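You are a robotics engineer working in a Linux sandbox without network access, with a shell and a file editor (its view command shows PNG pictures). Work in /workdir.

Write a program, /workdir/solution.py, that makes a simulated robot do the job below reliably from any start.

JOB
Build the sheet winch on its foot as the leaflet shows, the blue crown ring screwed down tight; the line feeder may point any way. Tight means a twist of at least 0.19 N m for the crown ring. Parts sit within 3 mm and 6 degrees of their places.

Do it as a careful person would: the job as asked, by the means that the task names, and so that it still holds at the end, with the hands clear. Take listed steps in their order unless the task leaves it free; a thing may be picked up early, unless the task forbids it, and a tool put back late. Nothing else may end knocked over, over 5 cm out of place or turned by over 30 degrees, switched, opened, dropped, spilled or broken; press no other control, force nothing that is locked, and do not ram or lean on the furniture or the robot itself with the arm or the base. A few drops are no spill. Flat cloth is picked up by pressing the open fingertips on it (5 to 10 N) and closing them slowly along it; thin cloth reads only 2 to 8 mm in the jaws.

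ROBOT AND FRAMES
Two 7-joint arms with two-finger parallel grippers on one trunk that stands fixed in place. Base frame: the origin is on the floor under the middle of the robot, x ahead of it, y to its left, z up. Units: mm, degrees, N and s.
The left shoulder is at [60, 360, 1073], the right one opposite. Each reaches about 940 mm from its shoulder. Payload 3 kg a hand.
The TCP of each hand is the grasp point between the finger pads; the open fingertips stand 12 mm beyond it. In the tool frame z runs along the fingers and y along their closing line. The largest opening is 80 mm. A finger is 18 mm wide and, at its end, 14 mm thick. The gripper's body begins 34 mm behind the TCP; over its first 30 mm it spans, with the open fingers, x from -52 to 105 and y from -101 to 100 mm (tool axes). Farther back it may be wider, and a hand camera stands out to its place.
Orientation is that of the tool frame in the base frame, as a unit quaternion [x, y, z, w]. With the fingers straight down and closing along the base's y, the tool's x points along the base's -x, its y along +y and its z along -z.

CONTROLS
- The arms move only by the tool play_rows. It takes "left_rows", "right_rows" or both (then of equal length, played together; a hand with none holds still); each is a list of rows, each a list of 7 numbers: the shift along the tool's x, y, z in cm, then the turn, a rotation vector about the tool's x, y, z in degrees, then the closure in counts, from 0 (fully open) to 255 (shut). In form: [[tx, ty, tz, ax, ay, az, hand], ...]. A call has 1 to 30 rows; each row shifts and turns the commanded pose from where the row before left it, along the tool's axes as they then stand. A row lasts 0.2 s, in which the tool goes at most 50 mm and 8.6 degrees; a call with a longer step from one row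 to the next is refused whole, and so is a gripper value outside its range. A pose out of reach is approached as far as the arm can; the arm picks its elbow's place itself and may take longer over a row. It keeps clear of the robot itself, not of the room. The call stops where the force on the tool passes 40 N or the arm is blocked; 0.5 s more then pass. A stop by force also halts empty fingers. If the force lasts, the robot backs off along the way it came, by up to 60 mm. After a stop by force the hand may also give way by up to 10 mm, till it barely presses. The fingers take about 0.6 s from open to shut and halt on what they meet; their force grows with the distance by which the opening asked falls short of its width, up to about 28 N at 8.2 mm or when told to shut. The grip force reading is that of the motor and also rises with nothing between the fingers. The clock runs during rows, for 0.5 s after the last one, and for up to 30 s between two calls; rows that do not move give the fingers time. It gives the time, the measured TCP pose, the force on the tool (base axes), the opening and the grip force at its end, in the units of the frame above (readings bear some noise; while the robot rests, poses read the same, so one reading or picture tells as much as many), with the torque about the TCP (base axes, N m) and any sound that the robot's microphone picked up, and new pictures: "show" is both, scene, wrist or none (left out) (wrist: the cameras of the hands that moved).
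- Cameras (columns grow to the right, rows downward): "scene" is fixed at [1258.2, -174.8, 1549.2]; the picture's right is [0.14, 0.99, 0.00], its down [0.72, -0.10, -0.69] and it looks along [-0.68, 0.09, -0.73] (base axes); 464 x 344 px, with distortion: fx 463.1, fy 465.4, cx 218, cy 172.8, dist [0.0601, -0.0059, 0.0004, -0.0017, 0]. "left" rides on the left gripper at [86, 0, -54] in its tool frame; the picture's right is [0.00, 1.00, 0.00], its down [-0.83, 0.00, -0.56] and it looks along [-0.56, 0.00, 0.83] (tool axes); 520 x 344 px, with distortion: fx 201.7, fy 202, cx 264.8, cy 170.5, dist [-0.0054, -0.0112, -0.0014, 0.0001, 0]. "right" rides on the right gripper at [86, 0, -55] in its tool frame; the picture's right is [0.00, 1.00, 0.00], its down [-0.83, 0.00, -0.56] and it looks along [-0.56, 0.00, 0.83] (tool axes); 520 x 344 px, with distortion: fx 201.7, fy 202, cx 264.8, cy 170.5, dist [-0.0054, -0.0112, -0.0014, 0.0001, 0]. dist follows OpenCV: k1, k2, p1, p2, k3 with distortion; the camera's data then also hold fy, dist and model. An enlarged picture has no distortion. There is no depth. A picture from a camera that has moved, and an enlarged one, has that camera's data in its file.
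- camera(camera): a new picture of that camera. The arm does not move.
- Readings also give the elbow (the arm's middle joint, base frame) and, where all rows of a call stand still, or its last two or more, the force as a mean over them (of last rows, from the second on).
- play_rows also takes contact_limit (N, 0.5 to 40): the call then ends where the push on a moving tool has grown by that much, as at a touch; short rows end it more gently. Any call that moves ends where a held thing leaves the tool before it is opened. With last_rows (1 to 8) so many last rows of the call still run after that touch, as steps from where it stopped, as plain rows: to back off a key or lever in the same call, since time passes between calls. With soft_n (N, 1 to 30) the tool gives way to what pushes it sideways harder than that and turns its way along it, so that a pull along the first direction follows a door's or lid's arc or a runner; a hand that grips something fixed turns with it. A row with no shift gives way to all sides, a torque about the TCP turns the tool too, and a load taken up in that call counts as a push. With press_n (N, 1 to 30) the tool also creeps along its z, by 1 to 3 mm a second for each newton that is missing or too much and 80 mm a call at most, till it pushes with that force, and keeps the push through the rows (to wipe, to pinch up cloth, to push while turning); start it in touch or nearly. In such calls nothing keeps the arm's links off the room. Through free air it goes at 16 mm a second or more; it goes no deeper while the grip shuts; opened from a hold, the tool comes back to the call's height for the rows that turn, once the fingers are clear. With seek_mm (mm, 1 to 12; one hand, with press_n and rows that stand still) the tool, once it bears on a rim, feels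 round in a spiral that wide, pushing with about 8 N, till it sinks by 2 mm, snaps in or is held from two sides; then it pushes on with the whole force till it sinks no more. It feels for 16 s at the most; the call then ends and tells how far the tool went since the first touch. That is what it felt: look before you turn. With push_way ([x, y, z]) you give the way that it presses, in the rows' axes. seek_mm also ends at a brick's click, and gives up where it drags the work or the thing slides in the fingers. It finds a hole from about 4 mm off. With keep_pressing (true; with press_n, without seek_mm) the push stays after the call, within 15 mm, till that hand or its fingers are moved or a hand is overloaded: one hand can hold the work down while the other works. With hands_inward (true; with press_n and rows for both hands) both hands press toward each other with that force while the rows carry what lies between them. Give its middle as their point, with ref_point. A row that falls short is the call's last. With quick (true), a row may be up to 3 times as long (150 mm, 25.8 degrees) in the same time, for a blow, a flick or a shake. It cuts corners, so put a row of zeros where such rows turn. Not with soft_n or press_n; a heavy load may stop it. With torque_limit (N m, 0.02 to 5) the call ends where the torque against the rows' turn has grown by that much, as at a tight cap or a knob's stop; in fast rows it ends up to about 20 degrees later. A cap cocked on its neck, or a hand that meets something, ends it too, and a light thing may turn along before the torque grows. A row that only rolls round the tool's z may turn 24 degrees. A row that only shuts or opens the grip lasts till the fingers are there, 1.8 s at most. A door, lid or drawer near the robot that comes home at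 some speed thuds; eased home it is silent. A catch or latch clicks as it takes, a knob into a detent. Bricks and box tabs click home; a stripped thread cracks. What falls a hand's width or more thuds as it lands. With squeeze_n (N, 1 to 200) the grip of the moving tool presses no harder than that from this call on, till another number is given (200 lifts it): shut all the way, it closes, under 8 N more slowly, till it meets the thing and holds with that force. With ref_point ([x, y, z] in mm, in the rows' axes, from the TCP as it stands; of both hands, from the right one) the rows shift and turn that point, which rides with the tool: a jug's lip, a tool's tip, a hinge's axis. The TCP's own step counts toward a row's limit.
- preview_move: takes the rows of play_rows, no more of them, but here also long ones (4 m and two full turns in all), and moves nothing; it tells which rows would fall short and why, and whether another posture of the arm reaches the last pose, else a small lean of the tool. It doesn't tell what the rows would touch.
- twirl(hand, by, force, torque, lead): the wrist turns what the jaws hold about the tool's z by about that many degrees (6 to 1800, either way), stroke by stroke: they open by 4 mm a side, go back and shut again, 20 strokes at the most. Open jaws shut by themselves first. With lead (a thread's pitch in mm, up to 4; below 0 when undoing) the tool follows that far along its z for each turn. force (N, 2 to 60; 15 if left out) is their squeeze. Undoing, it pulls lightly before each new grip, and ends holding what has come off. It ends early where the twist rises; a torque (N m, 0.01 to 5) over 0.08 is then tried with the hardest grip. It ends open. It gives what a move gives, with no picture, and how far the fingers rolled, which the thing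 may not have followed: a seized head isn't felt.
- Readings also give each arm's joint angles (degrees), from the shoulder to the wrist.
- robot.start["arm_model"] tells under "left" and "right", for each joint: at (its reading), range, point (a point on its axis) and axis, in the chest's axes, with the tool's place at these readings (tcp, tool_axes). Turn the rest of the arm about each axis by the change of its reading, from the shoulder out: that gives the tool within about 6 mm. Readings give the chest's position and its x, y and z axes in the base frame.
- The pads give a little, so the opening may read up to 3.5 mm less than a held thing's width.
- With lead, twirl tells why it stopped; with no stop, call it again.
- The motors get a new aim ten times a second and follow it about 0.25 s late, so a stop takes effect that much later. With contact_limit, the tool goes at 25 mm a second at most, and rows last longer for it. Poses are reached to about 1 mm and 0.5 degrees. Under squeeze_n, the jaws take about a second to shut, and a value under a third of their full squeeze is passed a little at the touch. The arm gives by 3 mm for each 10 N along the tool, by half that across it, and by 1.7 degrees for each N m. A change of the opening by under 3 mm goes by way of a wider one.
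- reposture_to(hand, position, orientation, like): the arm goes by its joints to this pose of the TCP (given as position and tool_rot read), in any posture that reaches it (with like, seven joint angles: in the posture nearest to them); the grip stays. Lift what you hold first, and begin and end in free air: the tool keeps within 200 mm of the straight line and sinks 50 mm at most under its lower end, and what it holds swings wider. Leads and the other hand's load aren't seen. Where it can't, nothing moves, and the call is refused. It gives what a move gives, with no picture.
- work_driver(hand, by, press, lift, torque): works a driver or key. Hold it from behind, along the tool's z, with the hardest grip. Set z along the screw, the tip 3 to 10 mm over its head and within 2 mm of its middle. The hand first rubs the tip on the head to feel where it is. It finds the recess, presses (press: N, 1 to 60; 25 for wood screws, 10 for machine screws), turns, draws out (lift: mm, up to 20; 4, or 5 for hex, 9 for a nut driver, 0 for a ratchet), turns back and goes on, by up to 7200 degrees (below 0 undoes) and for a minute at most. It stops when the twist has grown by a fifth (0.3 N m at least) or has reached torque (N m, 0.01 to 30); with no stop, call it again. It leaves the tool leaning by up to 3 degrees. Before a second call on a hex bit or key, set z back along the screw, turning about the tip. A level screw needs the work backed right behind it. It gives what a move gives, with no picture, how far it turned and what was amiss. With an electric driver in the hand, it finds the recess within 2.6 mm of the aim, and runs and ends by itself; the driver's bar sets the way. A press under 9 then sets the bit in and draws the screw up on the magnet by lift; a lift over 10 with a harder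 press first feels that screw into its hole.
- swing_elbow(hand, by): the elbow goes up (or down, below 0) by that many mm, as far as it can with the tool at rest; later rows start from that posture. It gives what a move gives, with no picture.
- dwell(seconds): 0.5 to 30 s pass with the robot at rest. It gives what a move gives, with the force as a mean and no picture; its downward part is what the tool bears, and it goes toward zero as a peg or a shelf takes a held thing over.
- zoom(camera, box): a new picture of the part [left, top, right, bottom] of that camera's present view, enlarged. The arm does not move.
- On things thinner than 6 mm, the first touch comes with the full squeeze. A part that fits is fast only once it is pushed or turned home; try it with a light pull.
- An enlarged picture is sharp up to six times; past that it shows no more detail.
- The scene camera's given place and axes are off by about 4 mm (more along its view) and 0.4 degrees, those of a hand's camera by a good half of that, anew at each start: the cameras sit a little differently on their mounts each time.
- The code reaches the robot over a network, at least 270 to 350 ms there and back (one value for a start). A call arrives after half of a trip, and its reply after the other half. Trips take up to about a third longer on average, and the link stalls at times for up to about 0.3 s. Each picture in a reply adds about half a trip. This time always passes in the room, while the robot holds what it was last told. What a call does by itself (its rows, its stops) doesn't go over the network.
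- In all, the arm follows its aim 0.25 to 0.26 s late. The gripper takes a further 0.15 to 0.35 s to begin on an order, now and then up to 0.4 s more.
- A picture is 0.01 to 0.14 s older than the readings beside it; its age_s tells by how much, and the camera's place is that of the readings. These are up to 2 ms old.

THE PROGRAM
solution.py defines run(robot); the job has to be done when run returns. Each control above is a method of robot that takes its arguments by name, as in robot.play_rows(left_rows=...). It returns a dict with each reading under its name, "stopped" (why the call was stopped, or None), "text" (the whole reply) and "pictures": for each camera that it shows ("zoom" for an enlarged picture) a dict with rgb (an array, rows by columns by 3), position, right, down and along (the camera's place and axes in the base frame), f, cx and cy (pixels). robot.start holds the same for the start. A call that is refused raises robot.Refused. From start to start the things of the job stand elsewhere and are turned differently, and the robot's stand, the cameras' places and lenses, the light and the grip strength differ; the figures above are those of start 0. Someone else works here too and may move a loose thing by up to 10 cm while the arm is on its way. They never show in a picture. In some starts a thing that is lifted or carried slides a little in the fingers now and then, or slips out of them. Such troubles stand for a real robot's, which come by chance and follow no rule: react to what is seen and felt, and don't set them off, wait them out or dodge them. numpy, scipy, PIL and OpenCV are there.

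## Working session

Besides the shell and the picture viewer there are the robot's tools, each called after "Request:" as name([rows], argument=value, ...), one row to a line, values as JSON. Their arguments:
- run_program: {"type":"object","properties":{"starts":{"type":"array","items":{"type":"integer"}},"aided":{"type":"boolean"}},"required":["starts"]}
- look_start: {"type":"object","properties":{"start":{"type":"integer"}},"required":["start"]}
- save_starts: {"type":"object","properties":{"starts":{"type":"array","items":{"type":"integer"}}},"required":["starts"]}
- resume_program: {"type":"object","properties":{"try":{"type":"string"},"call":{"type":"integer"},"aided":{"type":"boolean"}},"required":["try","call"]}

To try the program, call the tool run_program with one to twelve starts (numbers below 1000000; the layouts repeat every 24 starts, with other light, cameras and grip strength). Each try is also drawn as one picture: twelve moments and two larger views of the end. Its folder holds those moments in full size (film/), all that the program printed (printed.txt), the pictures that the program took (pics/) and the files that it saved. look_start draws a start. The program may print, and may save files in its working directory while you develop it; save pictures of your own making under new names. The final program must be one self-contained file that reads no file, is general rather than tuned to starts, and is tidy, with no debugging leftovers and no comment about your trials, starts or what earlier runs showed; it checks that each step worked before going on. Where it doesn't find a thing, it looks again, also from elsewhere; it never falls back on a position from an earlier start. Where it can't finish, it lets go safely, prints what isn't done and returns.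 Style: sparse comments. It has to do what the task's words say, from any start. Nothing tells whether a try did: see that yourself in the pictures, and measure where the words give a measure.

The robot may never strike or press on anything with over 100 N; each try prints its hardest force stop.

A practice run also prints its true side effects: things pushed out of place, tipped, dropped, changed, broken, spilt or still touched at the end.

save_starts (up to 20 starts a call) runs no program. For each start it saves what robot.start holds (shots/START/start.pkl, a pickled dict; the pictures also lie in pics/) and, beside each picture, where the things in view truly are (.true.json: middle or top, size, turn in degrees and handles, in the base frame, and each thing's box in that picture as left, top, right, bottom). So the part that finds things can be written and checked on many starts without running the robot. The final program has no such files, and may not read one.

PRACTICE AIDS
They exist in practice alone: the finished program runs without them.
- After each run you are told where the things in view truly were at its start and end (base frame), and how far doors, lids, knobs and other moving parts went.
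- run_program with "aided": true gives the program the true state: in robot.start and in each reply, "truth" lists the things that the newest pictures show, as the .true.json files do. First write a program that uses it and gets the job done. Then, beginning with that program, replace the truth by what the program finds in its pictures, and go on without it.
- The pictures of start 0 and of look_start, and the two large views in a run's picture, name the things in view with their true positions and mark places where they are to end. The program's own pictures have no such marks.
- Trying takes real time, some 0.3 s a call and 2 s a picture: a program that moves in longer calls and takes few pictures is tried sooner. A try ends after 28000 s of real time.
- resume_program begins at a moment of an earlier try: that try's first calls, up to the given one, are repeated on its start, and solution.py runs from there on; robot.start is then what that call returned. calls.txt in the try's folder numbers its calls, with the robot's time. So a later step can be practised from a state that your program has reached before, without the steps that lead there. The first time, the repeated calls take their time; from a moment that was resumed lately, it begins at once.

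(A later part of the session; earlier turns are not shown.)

```bash
cd /workdir; ls -R runs/003_start4 | head -50; cat runs/003_start4/calls.txt; python3 -c "
import cv2, numpy as np,glob
fs=sorted(glob.glob('runs/003_start4/pics/*zoom*.png'))
ims=[cv2.resize(cv2.imread(f),None,fx=1.4,fy=1.4,interpolation=cv2.INTER_CUBIC) for f in fs]
cv2.imwrite('tmp/m.png',np.vstack([np.hstack(ims[:3]),np.hstack(ims[3:])]))
"
```

```text
runs/003_start4:
calls.txt
film
film.png
pics
printed.txt
solution.py

runs/003_start4/film:
00_0s.png
01_0s.png
02_0s.png
03_0s.png
04_0s.png
05_0s.png
06_3s.png
07_3s.png
08_3s.png
09_3s.png
10_3s.png
11_3s.png

runs/003_start4/pics:
000_left.json
000_left.png
000_right.json
000_right.png
000_scene.json
000_scene.png
001_zoom.json
001_zoom.png
002_zoom.json
002_zoom.png
003_zoom.json
003_zoom.png
004_zoom.json
004_zoom.png
005_zoom.json
005_zoom.png
006_zoom.json
006_zoom.png
1 0.2 s zoom
2 0.7 s zoom
3 1.1 s zoom
4 1.6 s zoom
5 2.1 s zoom
6 2.6 s zoom
```

View /workdir/tmp/m.png

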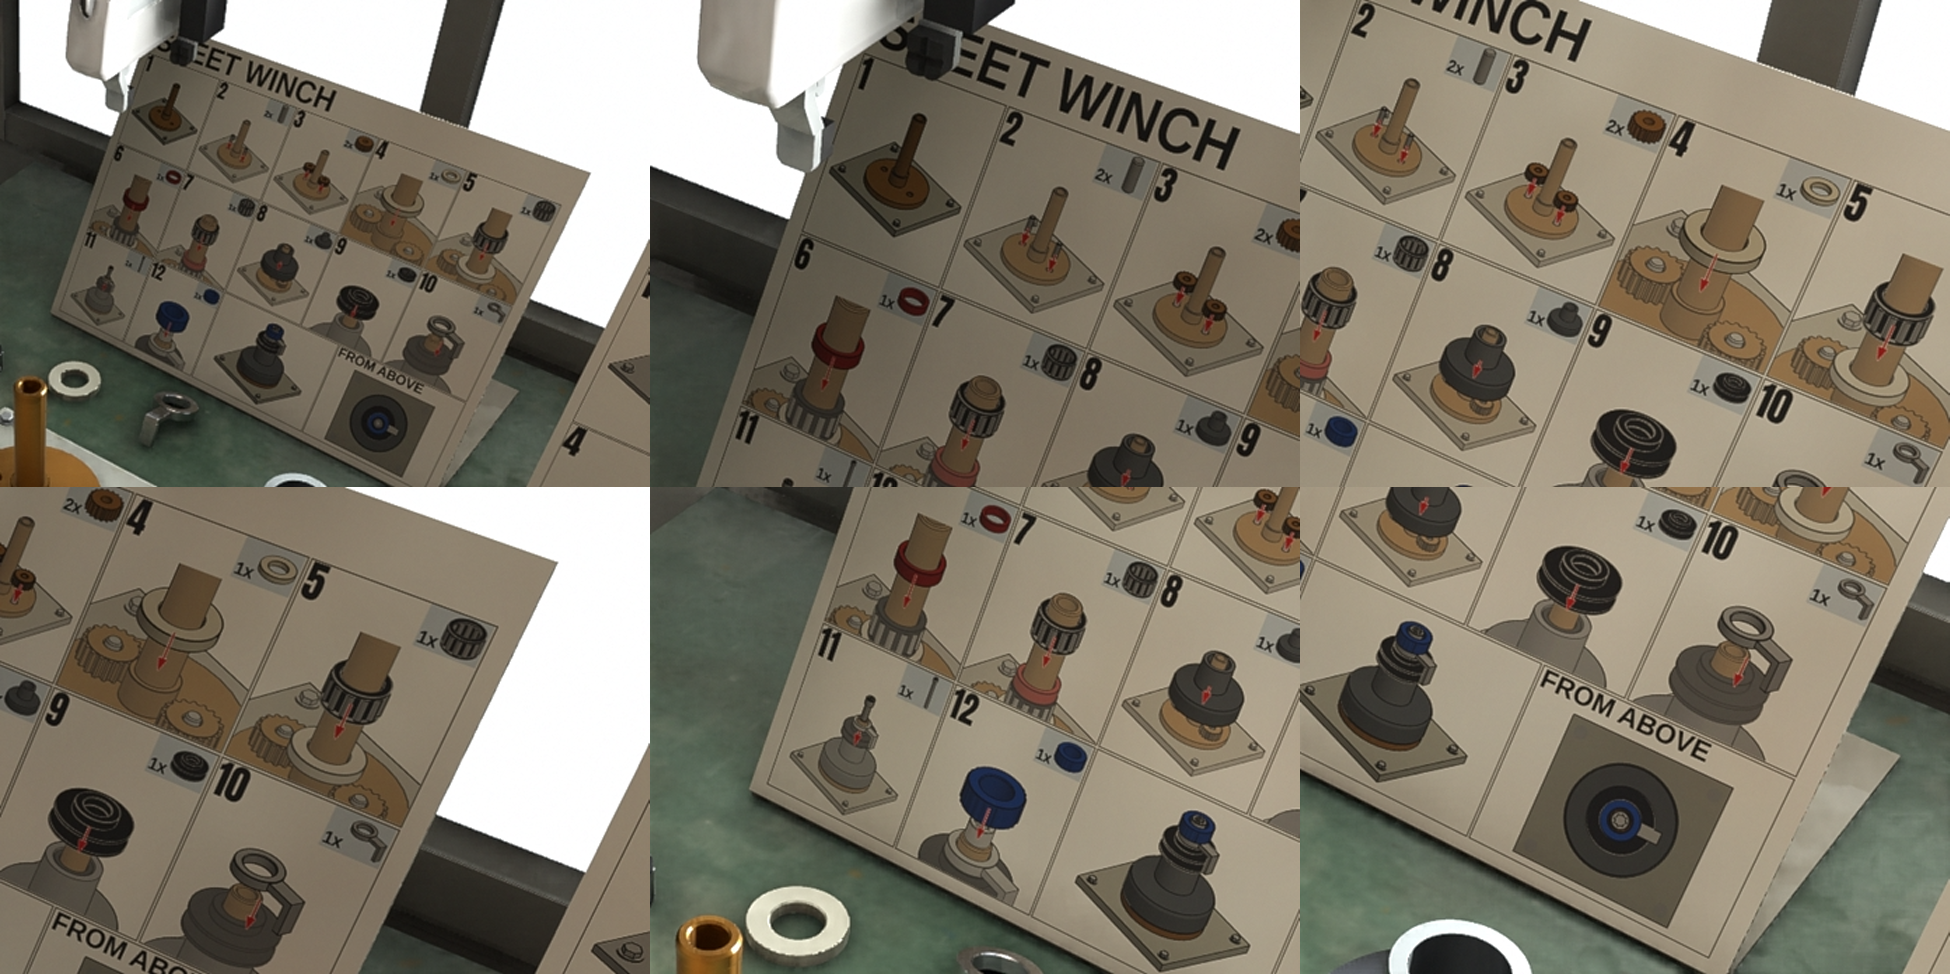

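```bash
cd /workdir; mkdir -p dev; cat > dev/lib0.py <<'EOF'
import numpy as np
from scipy.spatial.transform import Rotation as Rot
DOWN=np.array([[-1.,0,0],[0,1,0],[0,0,-1]])
def Rz(a): return Rot.from_euler('z',a,degrees=True).as_matrix()
def Ry(a): return Rot.from_euler('y',a,degrees=True).as_matrix()
def Rx(a): return Rot.from_euler('x',a,degrees=True).as_matrix()
def ori(yaw,tilt=0): return Rz(yaw)@DOWN@Ry(tilt)
CAM=np.array([86.,0,-55]); AL=np.array([-0.5626,0,0.8268])
class Bot:
    def __init__(s,robot):
        s.r=robot; s.last=robot.start; s.grip={'left':0,'right':0}
    def pose(s,h):
        return np.array(s.last[h+'_position']),Rot.from_quat(s.last[h+'_tool_rot']).as_matrix()
    def call(s,name,**k):
        r=getattr(s.r,name)(**k)
        if 'left_position' in r or 'right_position' in r:
            s.last={**s.last,**r}
        return r
    def rows(s,h,p,R,step=45,ang=8):
        p0,R0=s.pose(h)
        rv=Rot.from_matrix(R0.T@R).as_rotvec()
        n=int(max(1,np.ceil(np.linalg.norm(p-p0)/step),np.ceil(np.degrees(np.linalg.norm(rv))/ang)))
        out=[]
        for i in range(n):
            Ri=R0@Rot.from_rotvec(rv*i/n).as_matrix()
            out.append([*(Ri.T@(p-p0)/n/10),*np.degrees(rv/n),s.grip[h]])
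        return [[float(x) for x in r] for r in out]
    def move(s,h,p,R=None,step=45,ang=8,**k):
        p=np.array(p,float)
        if R is None: R=s.pose(h)[1]
        rows=s.rows(h,p,R,step,ang)
        while rows:
            r=s.call('play_rows',**{h+'_rows':rows[:30]},**k); rows=rows[30:]
            if r['stopped']: print('STOP',r['stopped']); break
        q,Q=s.pose(h)
        print(h,'move',np.round(p,1),'err',np.round(q-p,1),np.round(np.degrees(Rot.from_matrix(Q@R.T).as_rotvec()),2),s.last[h+'_joint angles'])
        return r
    def aim(s,h,target,dist,yaw,tilt):
        R=ori(yaw,tilt); c=np.array(target)-dist*(R@AL)
        return s.move(h,c-R@CAM,R)
    def zoom(s,h,target,half):
        p,R=s.pose(h); v=R.T@(np.array(target)-p)-CAM
        z=v@AL; u=264.8+202*v[1]/z; w=170.5+202*(v@np.array([-0.8268,0,-0.5626]))/z
        r=202*half/z
        return s.r.zoom(camera=h,box=[int(max(0,u-r*1.5)),int(max(0,w-r)),int(min(520,u+r*1.5)),int(min(344,w+r))])
EOF
cat > solution.py <<'EOF'
import sys; sys.path.insert(0,'/workdir/dev')
from lib0 import *
def run(robot):
    b=Bot(robot)
    print(robot.start.get('truth'))
    r=b.move('left',[450,330,1200]); print(r['text']); print(r.keys())
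    F=np.array([610,50,750.])
    r=b.aim('right',F,330,0,-25)
    r=robot.camera(camera='right'); print(r['text'], r.keys())
    r=b.zoom('right',F,110); print(r['text'])
    r=b.aim('right',F+[0,0,50],300,70,20)
    r=robot.camera(camera='right')
    r=b.zoom('right',F+[0,0,50],90)
    r=b.aim('right',F+[0,0,50],300,90,40)
    r=robot.camera(camera='right')
    r=b.zoom('right',F+[0,0,50],90)
    r=robot.camera(camera='scene')
    r=robot.camera(camera='left')
EOF
```

```text
(no output)
```

Request:
run_program(starts=[4], aided=true)

```text
start 4: the program ran to its end; ended at 13 s after 12 calls; force stops 0; side effects: none; picture: runs/004_start4/film.png
truly, at the start (base frame, mm): gear pin middle [408.0, 48.0, 738.0], turned 178.0 degrees; winch gear middle [329.0, 90.0, 732.0], turned -40.0 degrees; roller cage middle [427.0, -29.0, 736.0], turned -172.0 degrees; gear pin middle [481.0, -12.0, 738.0], turned 117.0 degrees; winch gear middle [436.0, -125.0, 732.0], turned -100.0 degrees; roller cage middle [457.0, 174.0, 736.0], turned 97.0 degrees; thrust ring middle [543.0, 208.0, 729.0], turned 177.0 degrees; bearing spacer middle [467.0, 51.0, 730.0], turned 119.0 degrees; winch drum middle [812.0, 133.0, 765.0], turned -19.0 degrees; tailing jaw middle [791.0, -123.0, 739.0], turned 4.0 degrees; line feeder middle [643.0, 215.0, 730.0], turned -89.0 degrees; drive shaft middle [614.0, -109.0, 799.0], turned 0.0 degrees; crown ring middle [828.0, -22.0, 734.0], turned 11.0 degrees; leaflet middle [676.0, 367.0, 858.0], turned -2.0 degrees; winch parts block middle [604.0, -109.0, 748.0], turned 0.0 degrees
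truly, at the end (base frame, mm): gear pin middle [408.0, 48.0, 738.0], turned 178.0 degrees; winch gear middle [329.0, 90.0, 732.0], turned -40.0 degrees; roller cage middle [427.0, -29.0, 736.0], turned -172.0 degrees; gear pin middle [481.0, -12.0, 738.0], turned 117.0 degrees; winch gear middle [436.0, -125.0, 732.0], turned -100.0 degrees; roller cage middle [457.0, 174.0, 736.0], turned 97.0 degrees; thrust ring middle [543.0, 208.0, 729.0], turned 177.0 degrees; bearing spacer middle [467.0, 51.0, 730.0], turned 119.0 degrees; winch drum middle [812.0, 133.0, 765.0], turned -19.0 degrees; tailing jaw middle [791.0, -123.0, 739.0], turned 4.0 degrees; line feeder middle [643.0, 215.0, 730.0], turned -89.0 degrees; drive shaft middle [614.0, -109.0, 799.0], turned 0.0 degrees; crown ring middle [828.0, -22.0, 734.0], turned 11.0 degrees; winch parts block middle [604.0, -109.0, 748.0], turned 0.0 degrees; leaflet middle [676.0, 367.0, 858.0], turned -2.0 degrees
725.0, 752.0]}, {'name': 'line feeder', 'centre': [643.0, 215.0, 730.0], 'size': [68.0, 42.0, 31.0], 'yaw': -89.0, 'tilt': 20, 'foot_top_z': [704.0, 756.0]}, {'name': 'drive shaft', 'centre': [614.0, -109.0, 799.0], 'size': [21.0, 21.0, 140.0], 'yaw': 0.0, 'tilt': 0, 'foot_top_z': [729.0, 869.0]}, {'name': 'crown ring', 'centre': [828.0, -22.0, 734.0], 'size': [48.0, 48.0, 18.0], 'yaw': 11.0, 'tilt': 0, 'foot_top_z': [725.0, 743.0]}, {'name': 'leaflet', 'centre': [676.0, 367.0, 858.0], 'size': [420.0, 193.0, 265.0], 'yaw': -2.0, 'tilt': 0, 'foot_top_z': [725.0, 990.0]}, {'name': 'winch parts block', 'centre': [604.0, -109.0, 748.0], 'size': [220.0, 56.0, 47.0], 'yaw': 0.0, 'tilt': 0, 'foot_top_z': [725.0, 772.0]}]
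left move [ 450.  330. 1200.] err [-1.9 -0.4  0.3] [-0.11 -0.34  0.11] [3.6, -31.0, 0.6, 130.1, 0.4, 80.6, 4.2]
time: 1.7
left_position: [448.1, 329.6, 1200.3]
left_tool_rot: [-0.001, 1.0, -0.001, 0.003]
left_wrist_force: [-0.1, 0.2, -0.7]
left_torque: [0.01, 0.03, -0.06]
left_opening: 79.8
left_grasp_force: 0.1
left_joint angles: [3.6, -31.0, 0.6, 130.1, 0.4, 80.6, 4.2]
left_elbow: [-32.6, 365.7, 1386.0]
right_position: [627.2, -275.1, 1098.9]
right_tool_rot: [0.0, 1.0, 0.0, 0.0]
right_wrist_force: [-0.3, 1.2, -0.1]
right_torque: [-0.02, 0.01, -0.02]
right_opening: 80.2
right_grasp_force: 0.1
right_joint angles: [5.2, 3.3, 3.4, 110.2, -0.2, 66.5, 8.6]
right_elbow: [157.5, -344.5, 1383.7]
left joints allow a turn about the tool's z of: [280.0, -180.0]
chest position: [0.4, 0.0, 1072.9]
chest axes: [[1.0, 0.0001, -0.0002], [-0.0001, 1.0, 0.0], [0.0002, 0.0, 1.0]]
dict_keys(['stopped', 'text', 'time', 'left_position', 'left_tool_rot', 'left_wrist_force', 'left_torque', 'left_opening', 'left_grasp_force', 'left_joint angles', 'left_elbow', 'right_position', 'right_tool_rot', 'right_wrist_force', 'right_torque', 'right_opening', 'right_grasp_force', 'right_joint angles', 'right_elbow', "left joints allow a turn about the tool's z of", 'chest position', 'chest axes', 'truth', 'pictures'])
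right move [427.6  50.  905.3] err [ 1.5 -1.4 -1.2] [-0.11 -0.18 -0.02] [29.4, 12.7, 19.3, 133.4, -55.1, 27.8, 95.9]
taken dict_keys(['stopped', 'text', 'taken', 'truth', 'pictures'])
2.55 times; it has an f, cx and cy of its own
right move [ 606.    38.9 1009.7] err [-1.8 -0.2  1. ] [0.14 0.38 0.25] [19.8, 41.8, 29.9, 68.5, -27.0, 93.4, -20.9]
right move [ 610.   110.7 1001.1] err [ -2.2 -29.    3.1] [ 8.8  -1.34 -8.67] [38.5, 63.6, 22.5, 29.1, -38.2, 114.9, -35.8]
```

```bash
cd /workdir; cat > dev/mont.py <<'EOF'
import sys,cv2,numpy as np,glob
# usage: mont.py cols scale files...
cols=int(sys.argv[1]); sc=float(sys.argv[2]); fs=sys.argv[3:]
W,H=int(520*sc),int(344*sc)
ims=[]
for f in fs:
    im=cv2.imread(f); k=min(W/im.shape[1],H/im.shape[0])
    im=cv2.resize(im,(int(im.shape[1]*k),int(im.shape[0]*k)),interpolation=cv2.INTER_CUBIC if k>1 else cv2.INTER_AREA)
    o=np.zeros((H,W,3),np.uint8); o[:im.shape[0],:im.shape[1]]=im
    lab='/'.join([p for p in f.split('/') if p not in('runs','pics','shots','tmp')])
    cv2.putText(o,lab,(3,12),0,0.4,(0,0,0),3); cv2.putText(o,lab,(3,12),0,0.4,(0,255,255),1)
    ims.append(o)
while len(ims)%cols: ims.append(np.zeros((H,W,3),np.uint8))
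cv2.imwrite('/workdir/tmp/m.png',np.vstack([np.hstack(ims[i:i+cols]) for i in range(0,len(ims),cols)]))
EOF
ls runs/004_start4/pics; python3 dev/mont.py 3 1.25 $(ls runs/004_start4/pics/*.png | tail -n +4)
```

```text
000_left.json
000_left.png
000_right.json
000_right.png
000_scene.json
000_scene.png
003_right.json
003_right.png
004_zoom.json
004_zoom.png
007_right.json
007_right.png
008_zoom.json
008_zoom.png
011_right.json
011_right.png
012_zoom.json
012_zoom.png
013_scene.json
013_scene.png
014_left.json
014_left.png
```

View /workdir/tmp/m.png

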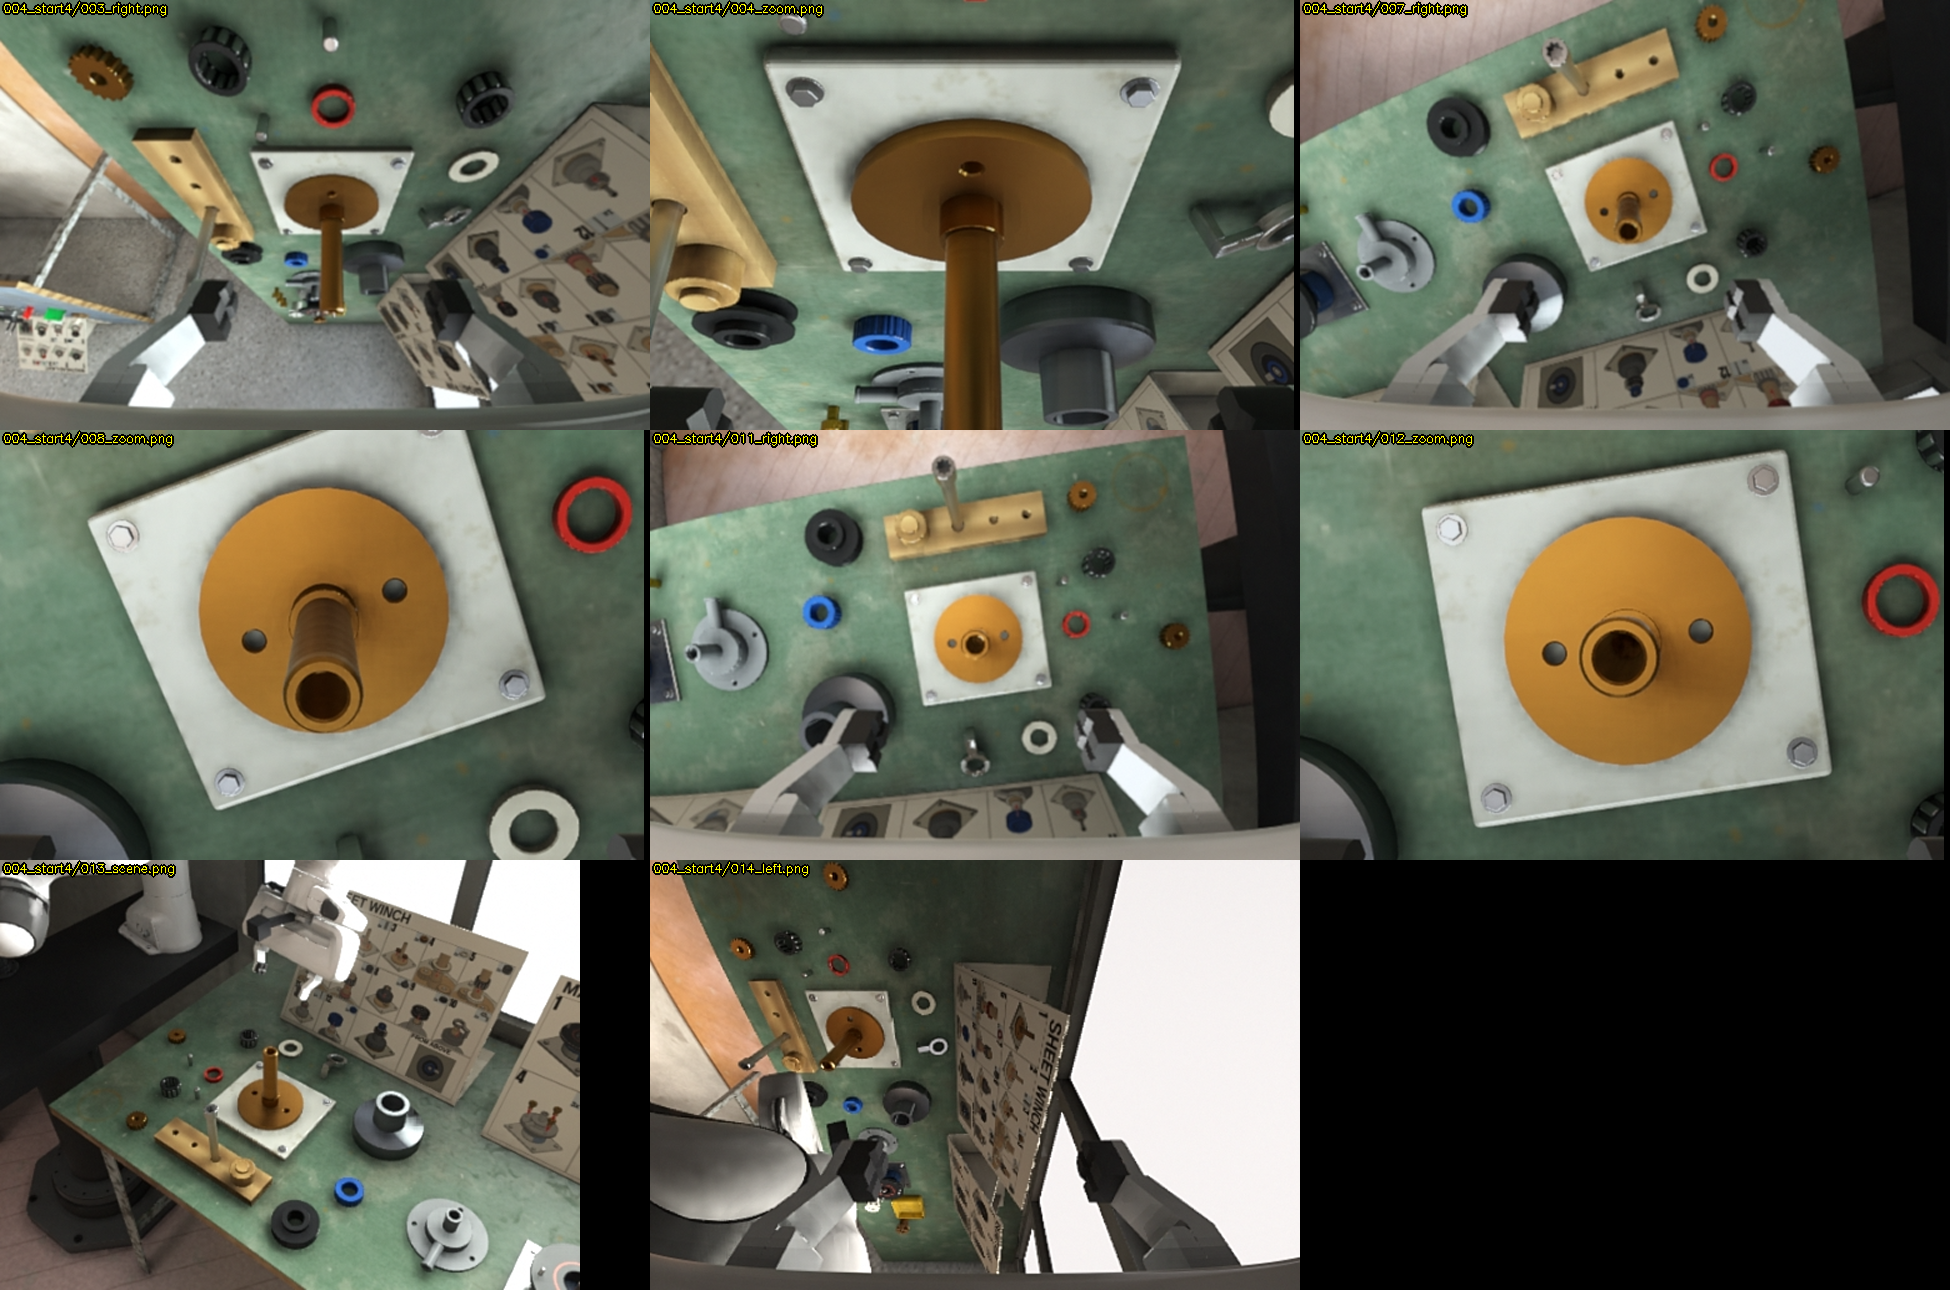

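```bash
cd /workdir; cat >> dev/lib0.py <<'EOF'
def project(pic,P):
    P=np.atleast_2d(P)-pic['position']
    z=P@pic['along']; x=P@pic['right']/z; y=P@pic['down']/z
    if 'dist' in pic:
        k1,k2,p1,p2,k3=pic['dist']; r2=x*x+y*y; g=1+k1*r2+k2*r2**2+k3*r2**3
        x,y=x*g+2*p1*x*y+p2*(r2+2*x*x),y*g+p1*(r2+2*y*y)+2*p2*x*y
    return np.c_[pic['cx']+pic['f']*x,pic['cy']+pic.get('fy',pic['f'])*y]
def scene_zoom(robot,P,half):
    pic=robot.start['pictures']['scene']; u,v=project(pic,P)[0]; r=pic['f']*half/((np.array(P)-pic['position'])@pic['along'])
    return robot.zoom(camera='scene',box=[int(max(0,u-r*1.33)),int(max(0,v-r)),int(min(464,u+r*1.33)),int(min(344,v+r))])
EOF
cat > solution.py <<'EOF'
import sys; sys.path.insert(0,'/workdir/dev')
from lib0 import *
import pickle
def run(robot):
    b=Bot(robot)
    T={}
    for t in robot.start['truth']: T.setdefault(t['name'],np.array(t['centre']))
    r=b.move('left',[400,400,1250])
    log=[]
    P=np.array([650,-60,1000.])
    c=robot.start['pictures']['scene']['position']
    for yaw,roll in ((40,0),(130,0),(40,-35)):
        R=ori(yaw)@Rx(roll)
        b.move('right',P,R)
        r=scene_zoom(robot,P-R[:,2]*50,100)
        log.append((b.pose('right'),r['pictures']['zoom']))
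    pickle.dump(log,open('/workdir/tmp/grip.pkl','wb'))
    for n,half,yaws in (('gear pin',22,[0]),('winch gear',25,[0]),('roller cage',28,[0]),('thrust ring',30,[0]),('bearing spacer',25,[0]),('line feeder',40,[0,50]),('winch drum',75,[0]),('tailing jaw',45,[0]),('crown ring',30,[0])):
        for yaw in yaws:
            for tilt in (15,-15):
                R=ori(yaw,tilt); d=330 if tilt>0 else 380
                b.aim('right',T[n],d,yaw,tilt)
                b.zoom('right',T[n],half)
EOF
```

```text
(no output)
```

Request:
run_program(starts=[4], aided=true)

```text
start 4: the program ran to its end; ended at 66 s after 47 calls; force stops 0; side effects: none; picture: runs/005_start4/film.png
truly, at the start (base frame, mm): gear pin middle [408.0, 48.0, 738.0], turned 178.0 degrees; winch gear middle [329.0, 90.0, 732.0], turned -40.0 degrees; roller cage middle [427.0, -29.0, 736.0], turned -172.0 degrees; gear pin middle [481.0, -12.0, 738.0], turned 117.0 degrees; winch gear middle [436.0, -125.0, 732.0], turned -100.0 degrees; roller cage middle [457.0, 174.0, 736.0], turned 97.0 degrees; thrust ring middle [543.0, 208.0, 729.0], turned 177.0 degrees; bearing spacer middle [467.0, 51.0, 730.0], turned 119.0 degrees; winch drum middle [812.0, 133.0, 765.0], turned -19.0 degrees; tailing jaw middle [791.0, -123.0, 739.0], turned 4.0 degrees; line feeder middle [643.0, 215.0, 730.0], turned -89.0 degrees; drive shaft middle [614.0, -109.0, 799.0], turned 0.0 degrees; crown ring middle [828.0, -22.0, 734.0], turned 11.0 degrees; leaflet middle [676.0, 367.0, 858.0], turned -2.0 degrees; winch parts block middle [604.0, -109.0, 748.0], turned 0.0 degrees
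truly, at the end (base frame, mm): gear pin middle [408.0, 48.0, 738.0], turned 178.0 degrees; winch gear middle [329.0, 90.0, 732.0], turned -40.0 degrees; roller cage middle [427.0, -29.0, 736.0], turned -172.0 degrees; gear pin middle [481.0, -12.0, 738.0], turned 117.0 degrees; winch gear middle [436.0, -125.0, 732.0], turned -100.0 degrees; roller cage middle [457.0, 174.0, 736.0], turned 97.0 degrees; thrust ring middle [543.0, 208.0, 729.0], turned 177.0 degrees; bearing spacer middle [467.0, 51.0, 730.0], turned 119.0 degrees; winch drum middle [812.0, 133.0, 765.0], turned -19.0 degrees; tailing jaw middle [791.0, -123.0, 739.0], turned 4.0 degrees; line feeder middle [643.0, 215.0, 730.0], turned -89.0 degrees; drive shaft middle [614.0, -109.0, 799.0], turned 0.0 degrees; crown ring middle [828.0, -22.0, 734.0], turned 11.0 degrees; winch parts block middle [604.0, -109.0, 748.0], turned 0.0 degrees; leaflet middle [676.0, 367.0, 858.0], turned -2.0 degrees; pump housing middle [985.0, 2.0, 753.0], turned 0.0 degrees
0.26  0.01 -0.05] [4.3, 25.4, 26.3, 97.1, -12.4, 60.3, -95.4]
right move [ 650.  -60. 1000.] err [-0.5  0.7 -0.1] [-0.41 -0.2  -0.17] [2.7, 32.8, 20.0, 86.5, 22.5, 75.7, -27.2]
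right move [368.1  48.  974.2] err [-1.5  0.6  3.9] [ 0.23 -0.07 -0.03] [25.3, 5.8, 24.7, 125.1, 10.6, 59.6, 44.0]
right move [217.5  48.  955.3] err [ 3.3 -1.6 -3.5] [0.1  0.07 0.13] [32.0, -12.4, 40.4, 151.0, -11.0, 34.2, 80.9]
right move [289.1  90.  968.2] err [-2.7  0.5  1.9] [-0.18  0.06  0.37] [30.5, 4.9, 29.2, 128.0, 12.7, 56.3, 51.7]
right move [138.5  90.  949.3] err [ 0.8  0.5 -0.2] [ 0.3  -0.17 -0.54] [38.7, -6.8, 45.0, 145.2, -16.4, 39.0, 97.0]
right move [387.1 -29.  972.2] err [-2.1  2.1 -0.6] [0.06 0.51 0.45] [27.4, -0.1, 14.9, 132.7, 11.9, 59.7, 34.7]
right move [236.5 -29.  953.3] err [ 3.9 -0.4 -1. ] [-0.08 -0.74 -0.24] [33.4, -24.9, 35.4, 163.0, -0.7, 31.7, 67.7]
right move [503.1 208.  965.2] err [-0.4 -1.7 -3.6] [-0.42  0.4   0.29] [31.9, 47.8, 27.2, 66.4, -8.0, 79.4, 54.7]
right move [352.5 208.  946.3] err [0.1 0.3 1.3] [ 0.61 -0.29 -0.27] [45.7, 22.2, 21.0, 110.7, -30.8, 45.4, 86.4]
right move [427.1  51.  966.2] err [-1.1  1.6 -0.3] [0.03 0.17 0.23] [20.8, 14.7, 25.7, 115.9, 5.3, 61.5, 43.1]
right move [276.5  51.  947.3] err [-0.7  1.1  0.8] [-0.2  -0.06 -0.26] [30.3, -5.9, 34.7, 146.5, -19.2, 33.6, 81.0]
right move [603.1 215.  966.2] err [-24.3 -11.8  -1.7] [-0.36 -2.26 -0.07] [38.6, 68.9, 24.7, 25.2, -13.6, 96.6, 49.4]
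right move [452.5 215.  947.3] err [-1.5 -0.3 -2.6] [0.3  0.07 0.39] [43.7, 30.4, 16.4, 98.1, -28.4, 47.5, 75.5]
right move [617.4 184.5 966.2] err [-28.    3.2  -1.5] [ 2.37 -5.17 -8.97] [40.9, 66.6, 18.9, 27.9, -17.8, 96.7, 8.9]
right move [520.5  69.1 947.3] err [-1.1 -0.6  0.3] [ 0.08  0.08 -0.11] [7.7, 20.4, 35.4, 120.3, -18.7, 29.1, 5.3]
right move [ 772.1  133.  1001.2] err [-87.6 -23.1 -18.4] [ 4.56 -9.82 16.95] [27.5, 61.5, 22.5, 37.0, -15.2, 87.0, 23.2]
right move [621.5 133.  982.3] err [ 0.4  2.1 -0.5] [ 0.01  0.07 -0.11] [30.6, 36.2, 16.3, 83.8, -25.0, 52.5, 56.9]
right move [ 751.1 -123.   975.2] err [-1.   1.1  1.9] [-0.23 -0.07  0.03] [10.0, 54.4, 16.2, 47.9, -7.9, 93.0, 21.9]
right move [ 600.5 -123.   956.3] err [ 0.7 -1.9  0.2] [0.1  0.18 0.13] [8.3, 11.1, 15.6, 127.2, -17.7, 29.7, 37.7]
right move [788.1 -22.  970.2] err [-33.7 -16.6  -3.4] [-0.01 -5.24 -0.11] [18.4, 65.3, 17.3, 30.2, -11.3, 94.4, 27.1]
right move [637.5 -22.  951.3] err [-1.6 -0.3  2.8] [ 0.23 -0.17  0.03] [13.6, 23.8, 18.9, 109.2, -25.0, 37.3, 48.7]
```

```bash
cd /workdir; cat > dev/t1.py <<'EOF'
import sys; sys.path.insert(0,'/workdir/dev')
from lib0 import *
import pickle,cv2
log=pickle.load(open('tmp/grip.pkl','rb'))
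out=[]
for (p,R),pic in log:
    im=cv2.resize(pic['rgb'][:,:,::-1],None,fx=1.4,fy=1.4,interpolation=cv2.INTER_CUBIC).copy()
    def L(a,b,c):
        uv=(project(pic,[p+R@a,p+R@b])+.5)*1.4
        cv2.line(im,tuple(uv[0].astype(int)),tuple(uv[1].astype(int)),c,1)
    for z in (-34,-64):
        cs=[[-52,-101,z],[105,-101,z],[105,100,z],[-52,100,z]]
        for i in range(4): L(cs[i],cs[(i+1)%4],(0,0,255))
    cs=[[-31,-101,-34],[31,-101,-34],[31,100,-34],[-31,100,-34]]
    for i in range(4): L(cs[i],cs[(i+1)%4],(0,255,0))
    L([0,0,0],[0,0,12],(255,0,0)); L([0,-40,0],[0,40,0],(255,0,0))
    out.append(im)
cv2.imwrite('tmp/m2.png',np.hstack(out))
EOF
python3 dev/t1.py;  python3 dev/mont.py 5 0.76 $(ls runs/005_start4/pics/*zoom.png | tail -n +4)
```

```text
(no output)
```

View /workdir/tmp/m2.png

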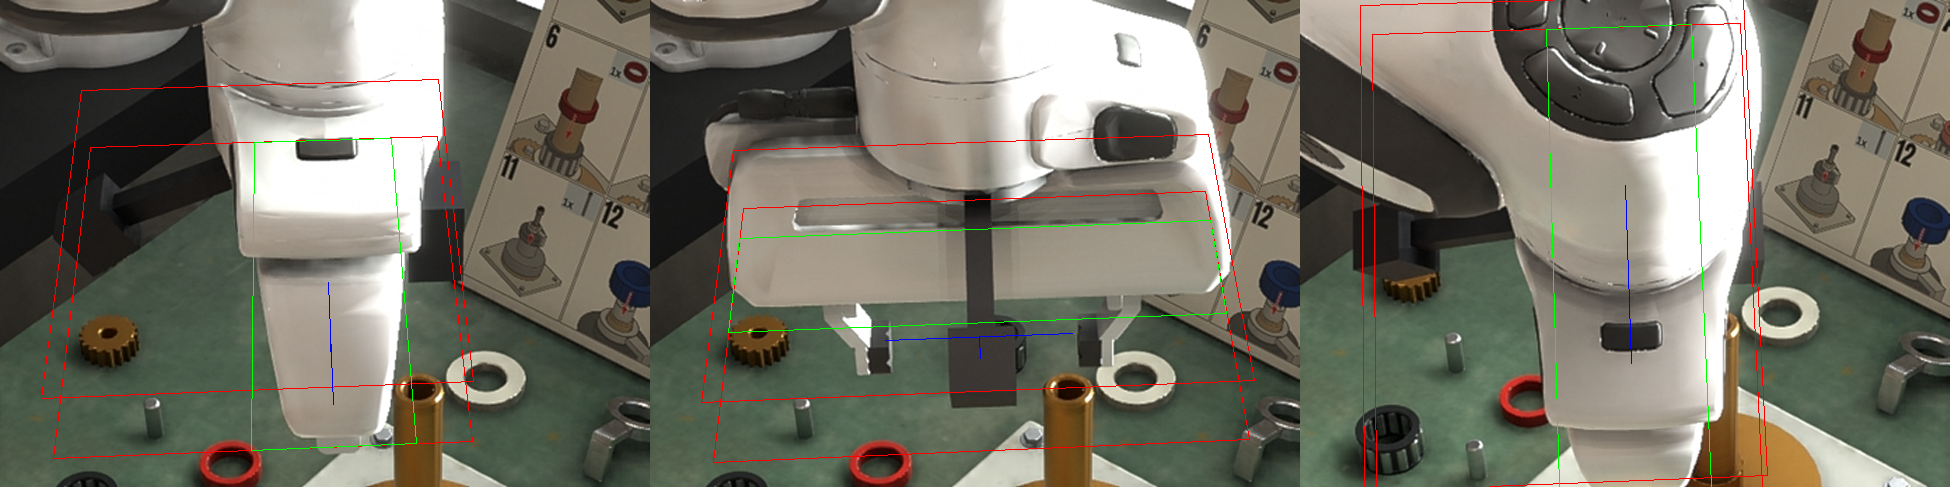

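View /workdir/tmp/m.png

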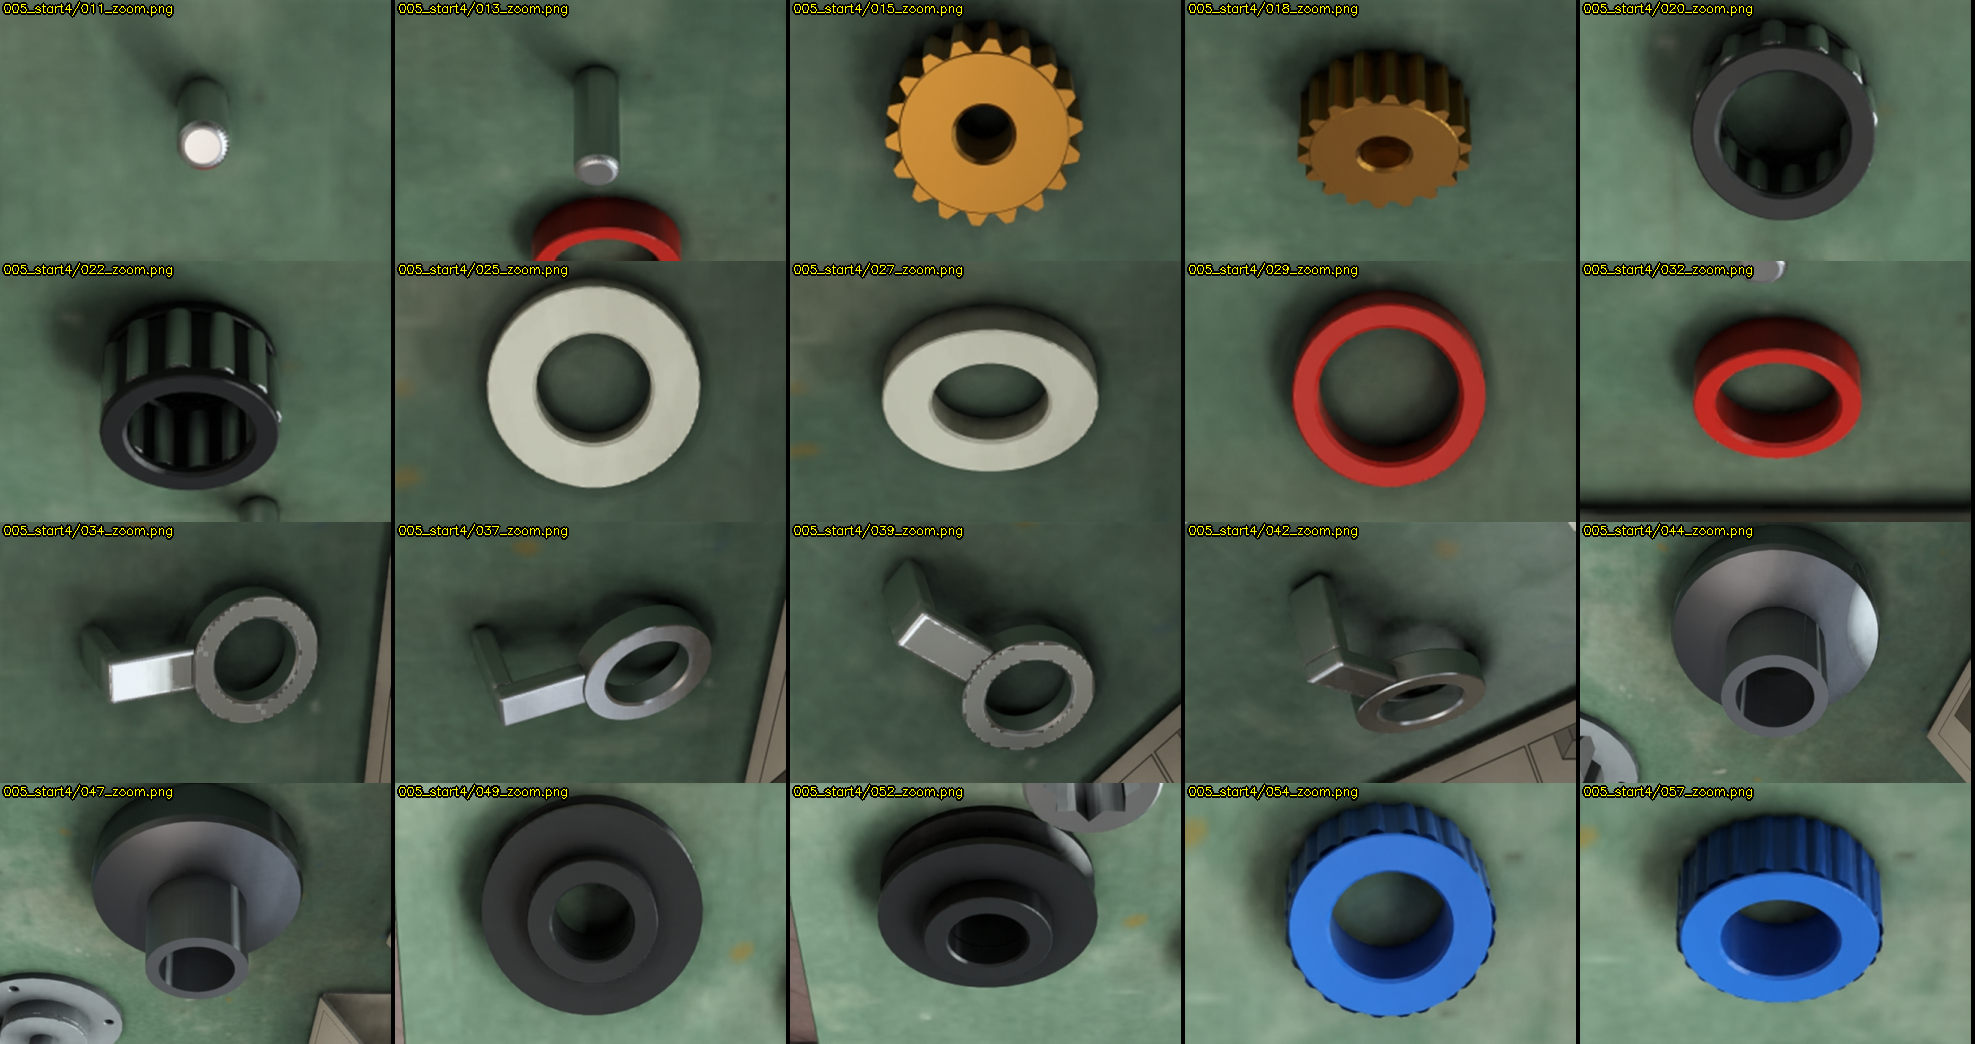

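```bash
cd /workdir; cat > solution.py <<'EOF'
import sys; sys.path.insert(0,'/workdir/dev')
from lib0 import *
import pickle
def run(robot):
    b=Bot(robot)
    log=[]
    P=np.array([520,-150,1150.])
    b.move('right',P,ori(0))
    b.move('left',[520,300,1200],ori(-90))
    b.aim('left',P+[0,0,50],480,-90,-56)
    for yaw,g in ((0,0),(90,0),(90,220),(-90,220)):
        b.grip['right']=g
        b.move('right',P,ori(yaw))
        r=b.call('play_rows',right_rows=[[0,0,0,0,0,0,g]]*3)
        print(r['right_opening'])
        r=b.zoom('left',P+[0,0,60],100)
        log.append((b.pose('right'),r['pictures']['zoom']))
        r=b.zoom('left',P+[0,0,20],55)
        log.append((b.pose('right'),r['pictures']['zoom']))
    pickle.dump(log,open('/workdir/tmp/grip.pkl','wb'))
    # small-move accuracy
    b.move('right',P,ori(0))
    for i in range(4): b.move('right',P,ori(0))
    for i in range(3):
        r=b.call('play_rows',right_rows=[[0,0,0,0,0,0,220]]*2); print('still',r['right_position'],r['right_tool_rot'])
    for i in range(6):
        r=b.call('play_rows',right_rows=[[0.03,0,0,0,0,0,220]]); print('x.3',r['right_position'],r['right_tool_rot'])
    for i in range(6):
        r=b.call('play_rows',right_rows=[[0,0.05,0,0,0,0,220]]); print('y.5',r['right_position'],r['right_tool_rot'])
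    r=robot.preview_move(right_rows=[[-10,0,0,0,0,0,220]]*5); print(r)
EOF
cat > dev/t1.py <<'EOF'
import sys; sys.path.insert(0,'/workdir/dev')
from lib0 import *
import pickle,cv2
log=pickle.load(open('tmp/grip.pkl','rb'))
out=[]
for k,((p,R),pic) in enumerate(log):
    if k in (2,3,7): continue
    # rectify on the tool plane facing the camera
    ax=R[:,0] if k<2 else R[:,1]
    if k%2==0: u=np.arange(-120,120,.375); v=np.arange(-160,20,.375)
    else: u=np.arange(-60,60,.1875); v=np.arange(-70,20,.1875)
    U,V=np.meshgrid(u,v)
    uv=project(pic,p+U.reshape(-1,1)*ax+V.reshape(-1,1)*R[:,2]).astype(np.float32).reshape(*U.shape,2)
    im=cv2.remap(pic['rgb'][:,:,::-1],uv[...,0],uv[...,1],cv2.INTER_CUBIC)
    im=(255*(im/255.)**0.6).astype(np.uint8)
    s=u[1]-u[0]; st=20 if k%2==0 else 10
    ov=im.copy()
    for a in range(-120,121,st):
        x=int((a-u[0])/s); cv2.line(ov,(x,0),(x,999),(0,0,255),1); cv2.putText(im,str(a),(x,10),0,.35,(0,255,255))
    for a in range(-160,21,st):
        y=int((a-v[0])/s); cv2.line(ov,(0,y),(999,y),(0,0,255),1); cv2.putText(im,str(a),(0,y),0,.35,(0,255,255))
    out.append(cv2.addWeighted(im,.75,ov,.25,0))
out.append(out[0]*0)
cv2.imwrite('tmp/m2.png',np.vstack([np.hstack(out[:3]),np.hstack(out[3:6])]))
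EOF
```

```text
(no output)
```

Request:
run_program(starts=[4])

```text
start 4: the program ran to its end; ended at 51 s after 40 calls; force stops 0; side effects: none; picture: runs/006_start4/film.png
truly, at the start (base frame, mm): gear pin middle [408.0, 48.0, 738.0], turned 178.0 degrees; winch gear middle [329.0, 90.0, 732.0], turned -40.0 degrees; roller cage middle [427.0, -29.0, 736.0], turned -172.0 degrees; gear pin middle [481.0, -12.0, 738.0], turned 117.0 degrees; winch gear middle [436.0, -125.0, 732.0], turned -100.0 degrees; roller cage middle [457.0, 174.0, 736.0], turned 97.0 degrees; thrust ring middle [543.0, 208.0, 729.0], turned 177.0 degrees; bearing spacer middle [467.0, 51.0, 730.0], turned 119.0 degrees; winch drum middle [812.0, 133.0, 765.0], turned -19.0 degrees; tailing jaw middle [791.0, -123.0, 739.0], turned 4.0 degrees; line feeder middle [643.0, 215.0, 730.0], turned -89.0 degrees; drive shaft middle [614.0, -109.0, 799.0], turned 0.0 degrees; crown ring middle [828.0, -22.0, 734.0], turned 11.0 degrees; leaflet middle [676.0, 367.0, 858.0], turned -2.0 degrees; winch parts block middle [604.0, -109.0, 748.0], turned 0.0 degrees
truly, at the end (base frame, mm): gear pin middle [408.0, 48.0, 738.0], turned 178.0 degrees; winch gear middle [329.0, 90.0, 732.0], turned -40.0 degrees; roller cage middle [427.0, -29.0, 736.0], turned -172.0 degrees; gear pin middle [481.0, -12.0, 738.0], turned 117.0 degrees; winch gear middle [436.0, -125.0, 732.0], turned -100.0 degrees; roller cage middle [457.0, 174.0, 736.0], turned 97.0 degrees; thrust ring middle [543.0, 208.0, 729.0], turned 177.0 degrees; bearing spacer middle [467.0, 51.0, 730.0], turned 119.0 degrees; winch drum middle [812.0, 133.0, 765.0], turned -19.0 degrees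; tailing jaw middle [791.0, -123.0, 739.0], turned 4.0 degrees; line feeder middle [643.0, 215.0, 730.0], turned -89.0 degrees; drive shaft middle [614.0, -109.0, 799.0], turned 0.0 degrees; crown ring middle [828.0, -22.0, 734.0], turned 11.0 degrees; winch parts block middle [604.0, -109.0, 748.0], turned 0.0 degrees
, 22.9]
left move [ 520.  300. 1200.] err [0.4 0.  0. ] [ 0.   0.  -0.4] [12.0, -17.6, -3.9, 118.6, -1.2, 79.0, -81.9]
left move [ 520.   236.3 1238.6] err [ 0.  -0.1  1.3] [0.08 0.04 0.25] [17.9, -18.8, -19.5, 123.7, 50.8, 80.1, -102.4]
right move [ 520. -150. 1150.] err [0.5 1.  0.1] [0. 0. 0.] [12.5, -10.0, 11.3, 117.9, 2.0, 71.9, 23.0]
80.2
right move [ 520. -150. 1150.] err [0.4 0.6 1.2] [-0.08  0.24  0.16] [18.6, -9.7, 5.6, 117.6, 1.0, 72.2, -66.3]
80.2
right move [ 520. -150. 1150.] err [-0.5 -0.3  0.2] [ 0.24 -0.24 -0.16] [18.6, -10.2, 5.5, 118.5, 1.2, 71.4, -66.2]
11.0
right move [ 520. -150. 1150.] err [-0.1 -0.7 -0.3] [-0.41  0.24 -0.16] [5.1, -10.2, 18.1, 117.7, 3.0, 72.4, 112.3]
11.0
right move [ 520. -150. 1150.] err [-1.2  0.1 -0.7] [0.11 0.23 0.11] [11.8, -10.2, 11.9, 118.2, 2.3, 71.9, 22.6]
right move [ 520. -150. 1150.] err [ 0.7 -0.1  0.6] [ 0.   -0.34  0.  ] [11.7, -10.2, 11.9, 118.2, 2.0, 71.5, 22.9]
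right move [ 520. -150. 1150.] err [ 0.7 -0.3  0.4] [ 0.   -0.34 -0.11] [11.7, -10.2, 11.9, 118.2, 2.1, 71.5, 22.9]
right move [ 520. -150. 1150.] err [0.3 0.6 0.4] [ 0.11  0.46 -0.11] [11.8, -9.8, 11.9, 117.6, 2.4, 72.3, 22.8]
right move [ 520. -150. 1150.] err [-0.7 -0.3 -0.7] [-0.34  0.11 -0.11] [11.8, -10.1, 12.0, 118.1, 1.9, 72.0, 23.1]
still [519.3, -150.2, 1149.3] [0.001, 1.0, -0.003, -0.001]
still [519.3, -150.2, 1149.3] [0.001, 1.0, -0.003, -0.001]
still [519.3, -150.2, 1149.3] [0.001, 1.0, -0.003, -0.001]
x.3 [519.3, -150.2, 1149.3] [0.001, 1.0, -0.003, -0.001]
x.3 [518.4, -150.6, 1149.5] [0.001, 1.0, -0.003, -0.001]
x.3 [518.1, -149.6, 1149.1] [0.001, 1.0, -0.003, -0.001]
x.3 [517.2, -150.3, 1149.4] [0.001, 1.0, -0.003, -0.001]
x.3 [517.2, -150.3, 1149.3] [0.001, 1.0, -0.003, -0.001]
x.3 [517.2, -150.3, 1149.4] [0.001, 1.0, -0.003, -0.001]
y.5 [516.7, -149.5, 1149.3] [0.001, 1.0, -0.003, -0.001]
y.5 [516.7, -149.5, 1149.4] [0.001, 1.0, -0.003, -0.001]
y.5 [516.7, -149.5, 1149.4] [0.001, 1.0, -0.003, -0.001]
y.5 [517.4, -148.8, 1149.3] [0.001, 1.0, -0.003, -0.001]
y.5 [516.7, -148.2, 1149.2] [0.001, 1.0, -0.003, -0.001]
y.5 [517.0, -146.8, 1149.3] [0.001, 1.0, -0.003, -0.001]
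{'stopped': None, 'text': 'right hand would fall short: row 3, 4, 5 (row 3: the arm is stretched; short by 39.0 mm and 0.0 degrees; no clear posture reaches the last pose from here)', 'right hand would fall short': 'row 3, 4, 5 (row 3: the arm is stretched; short by 39.0 mm and 0.0 degrees; no clear posture reaches the last pose from here)', 'pictures': {}}
```

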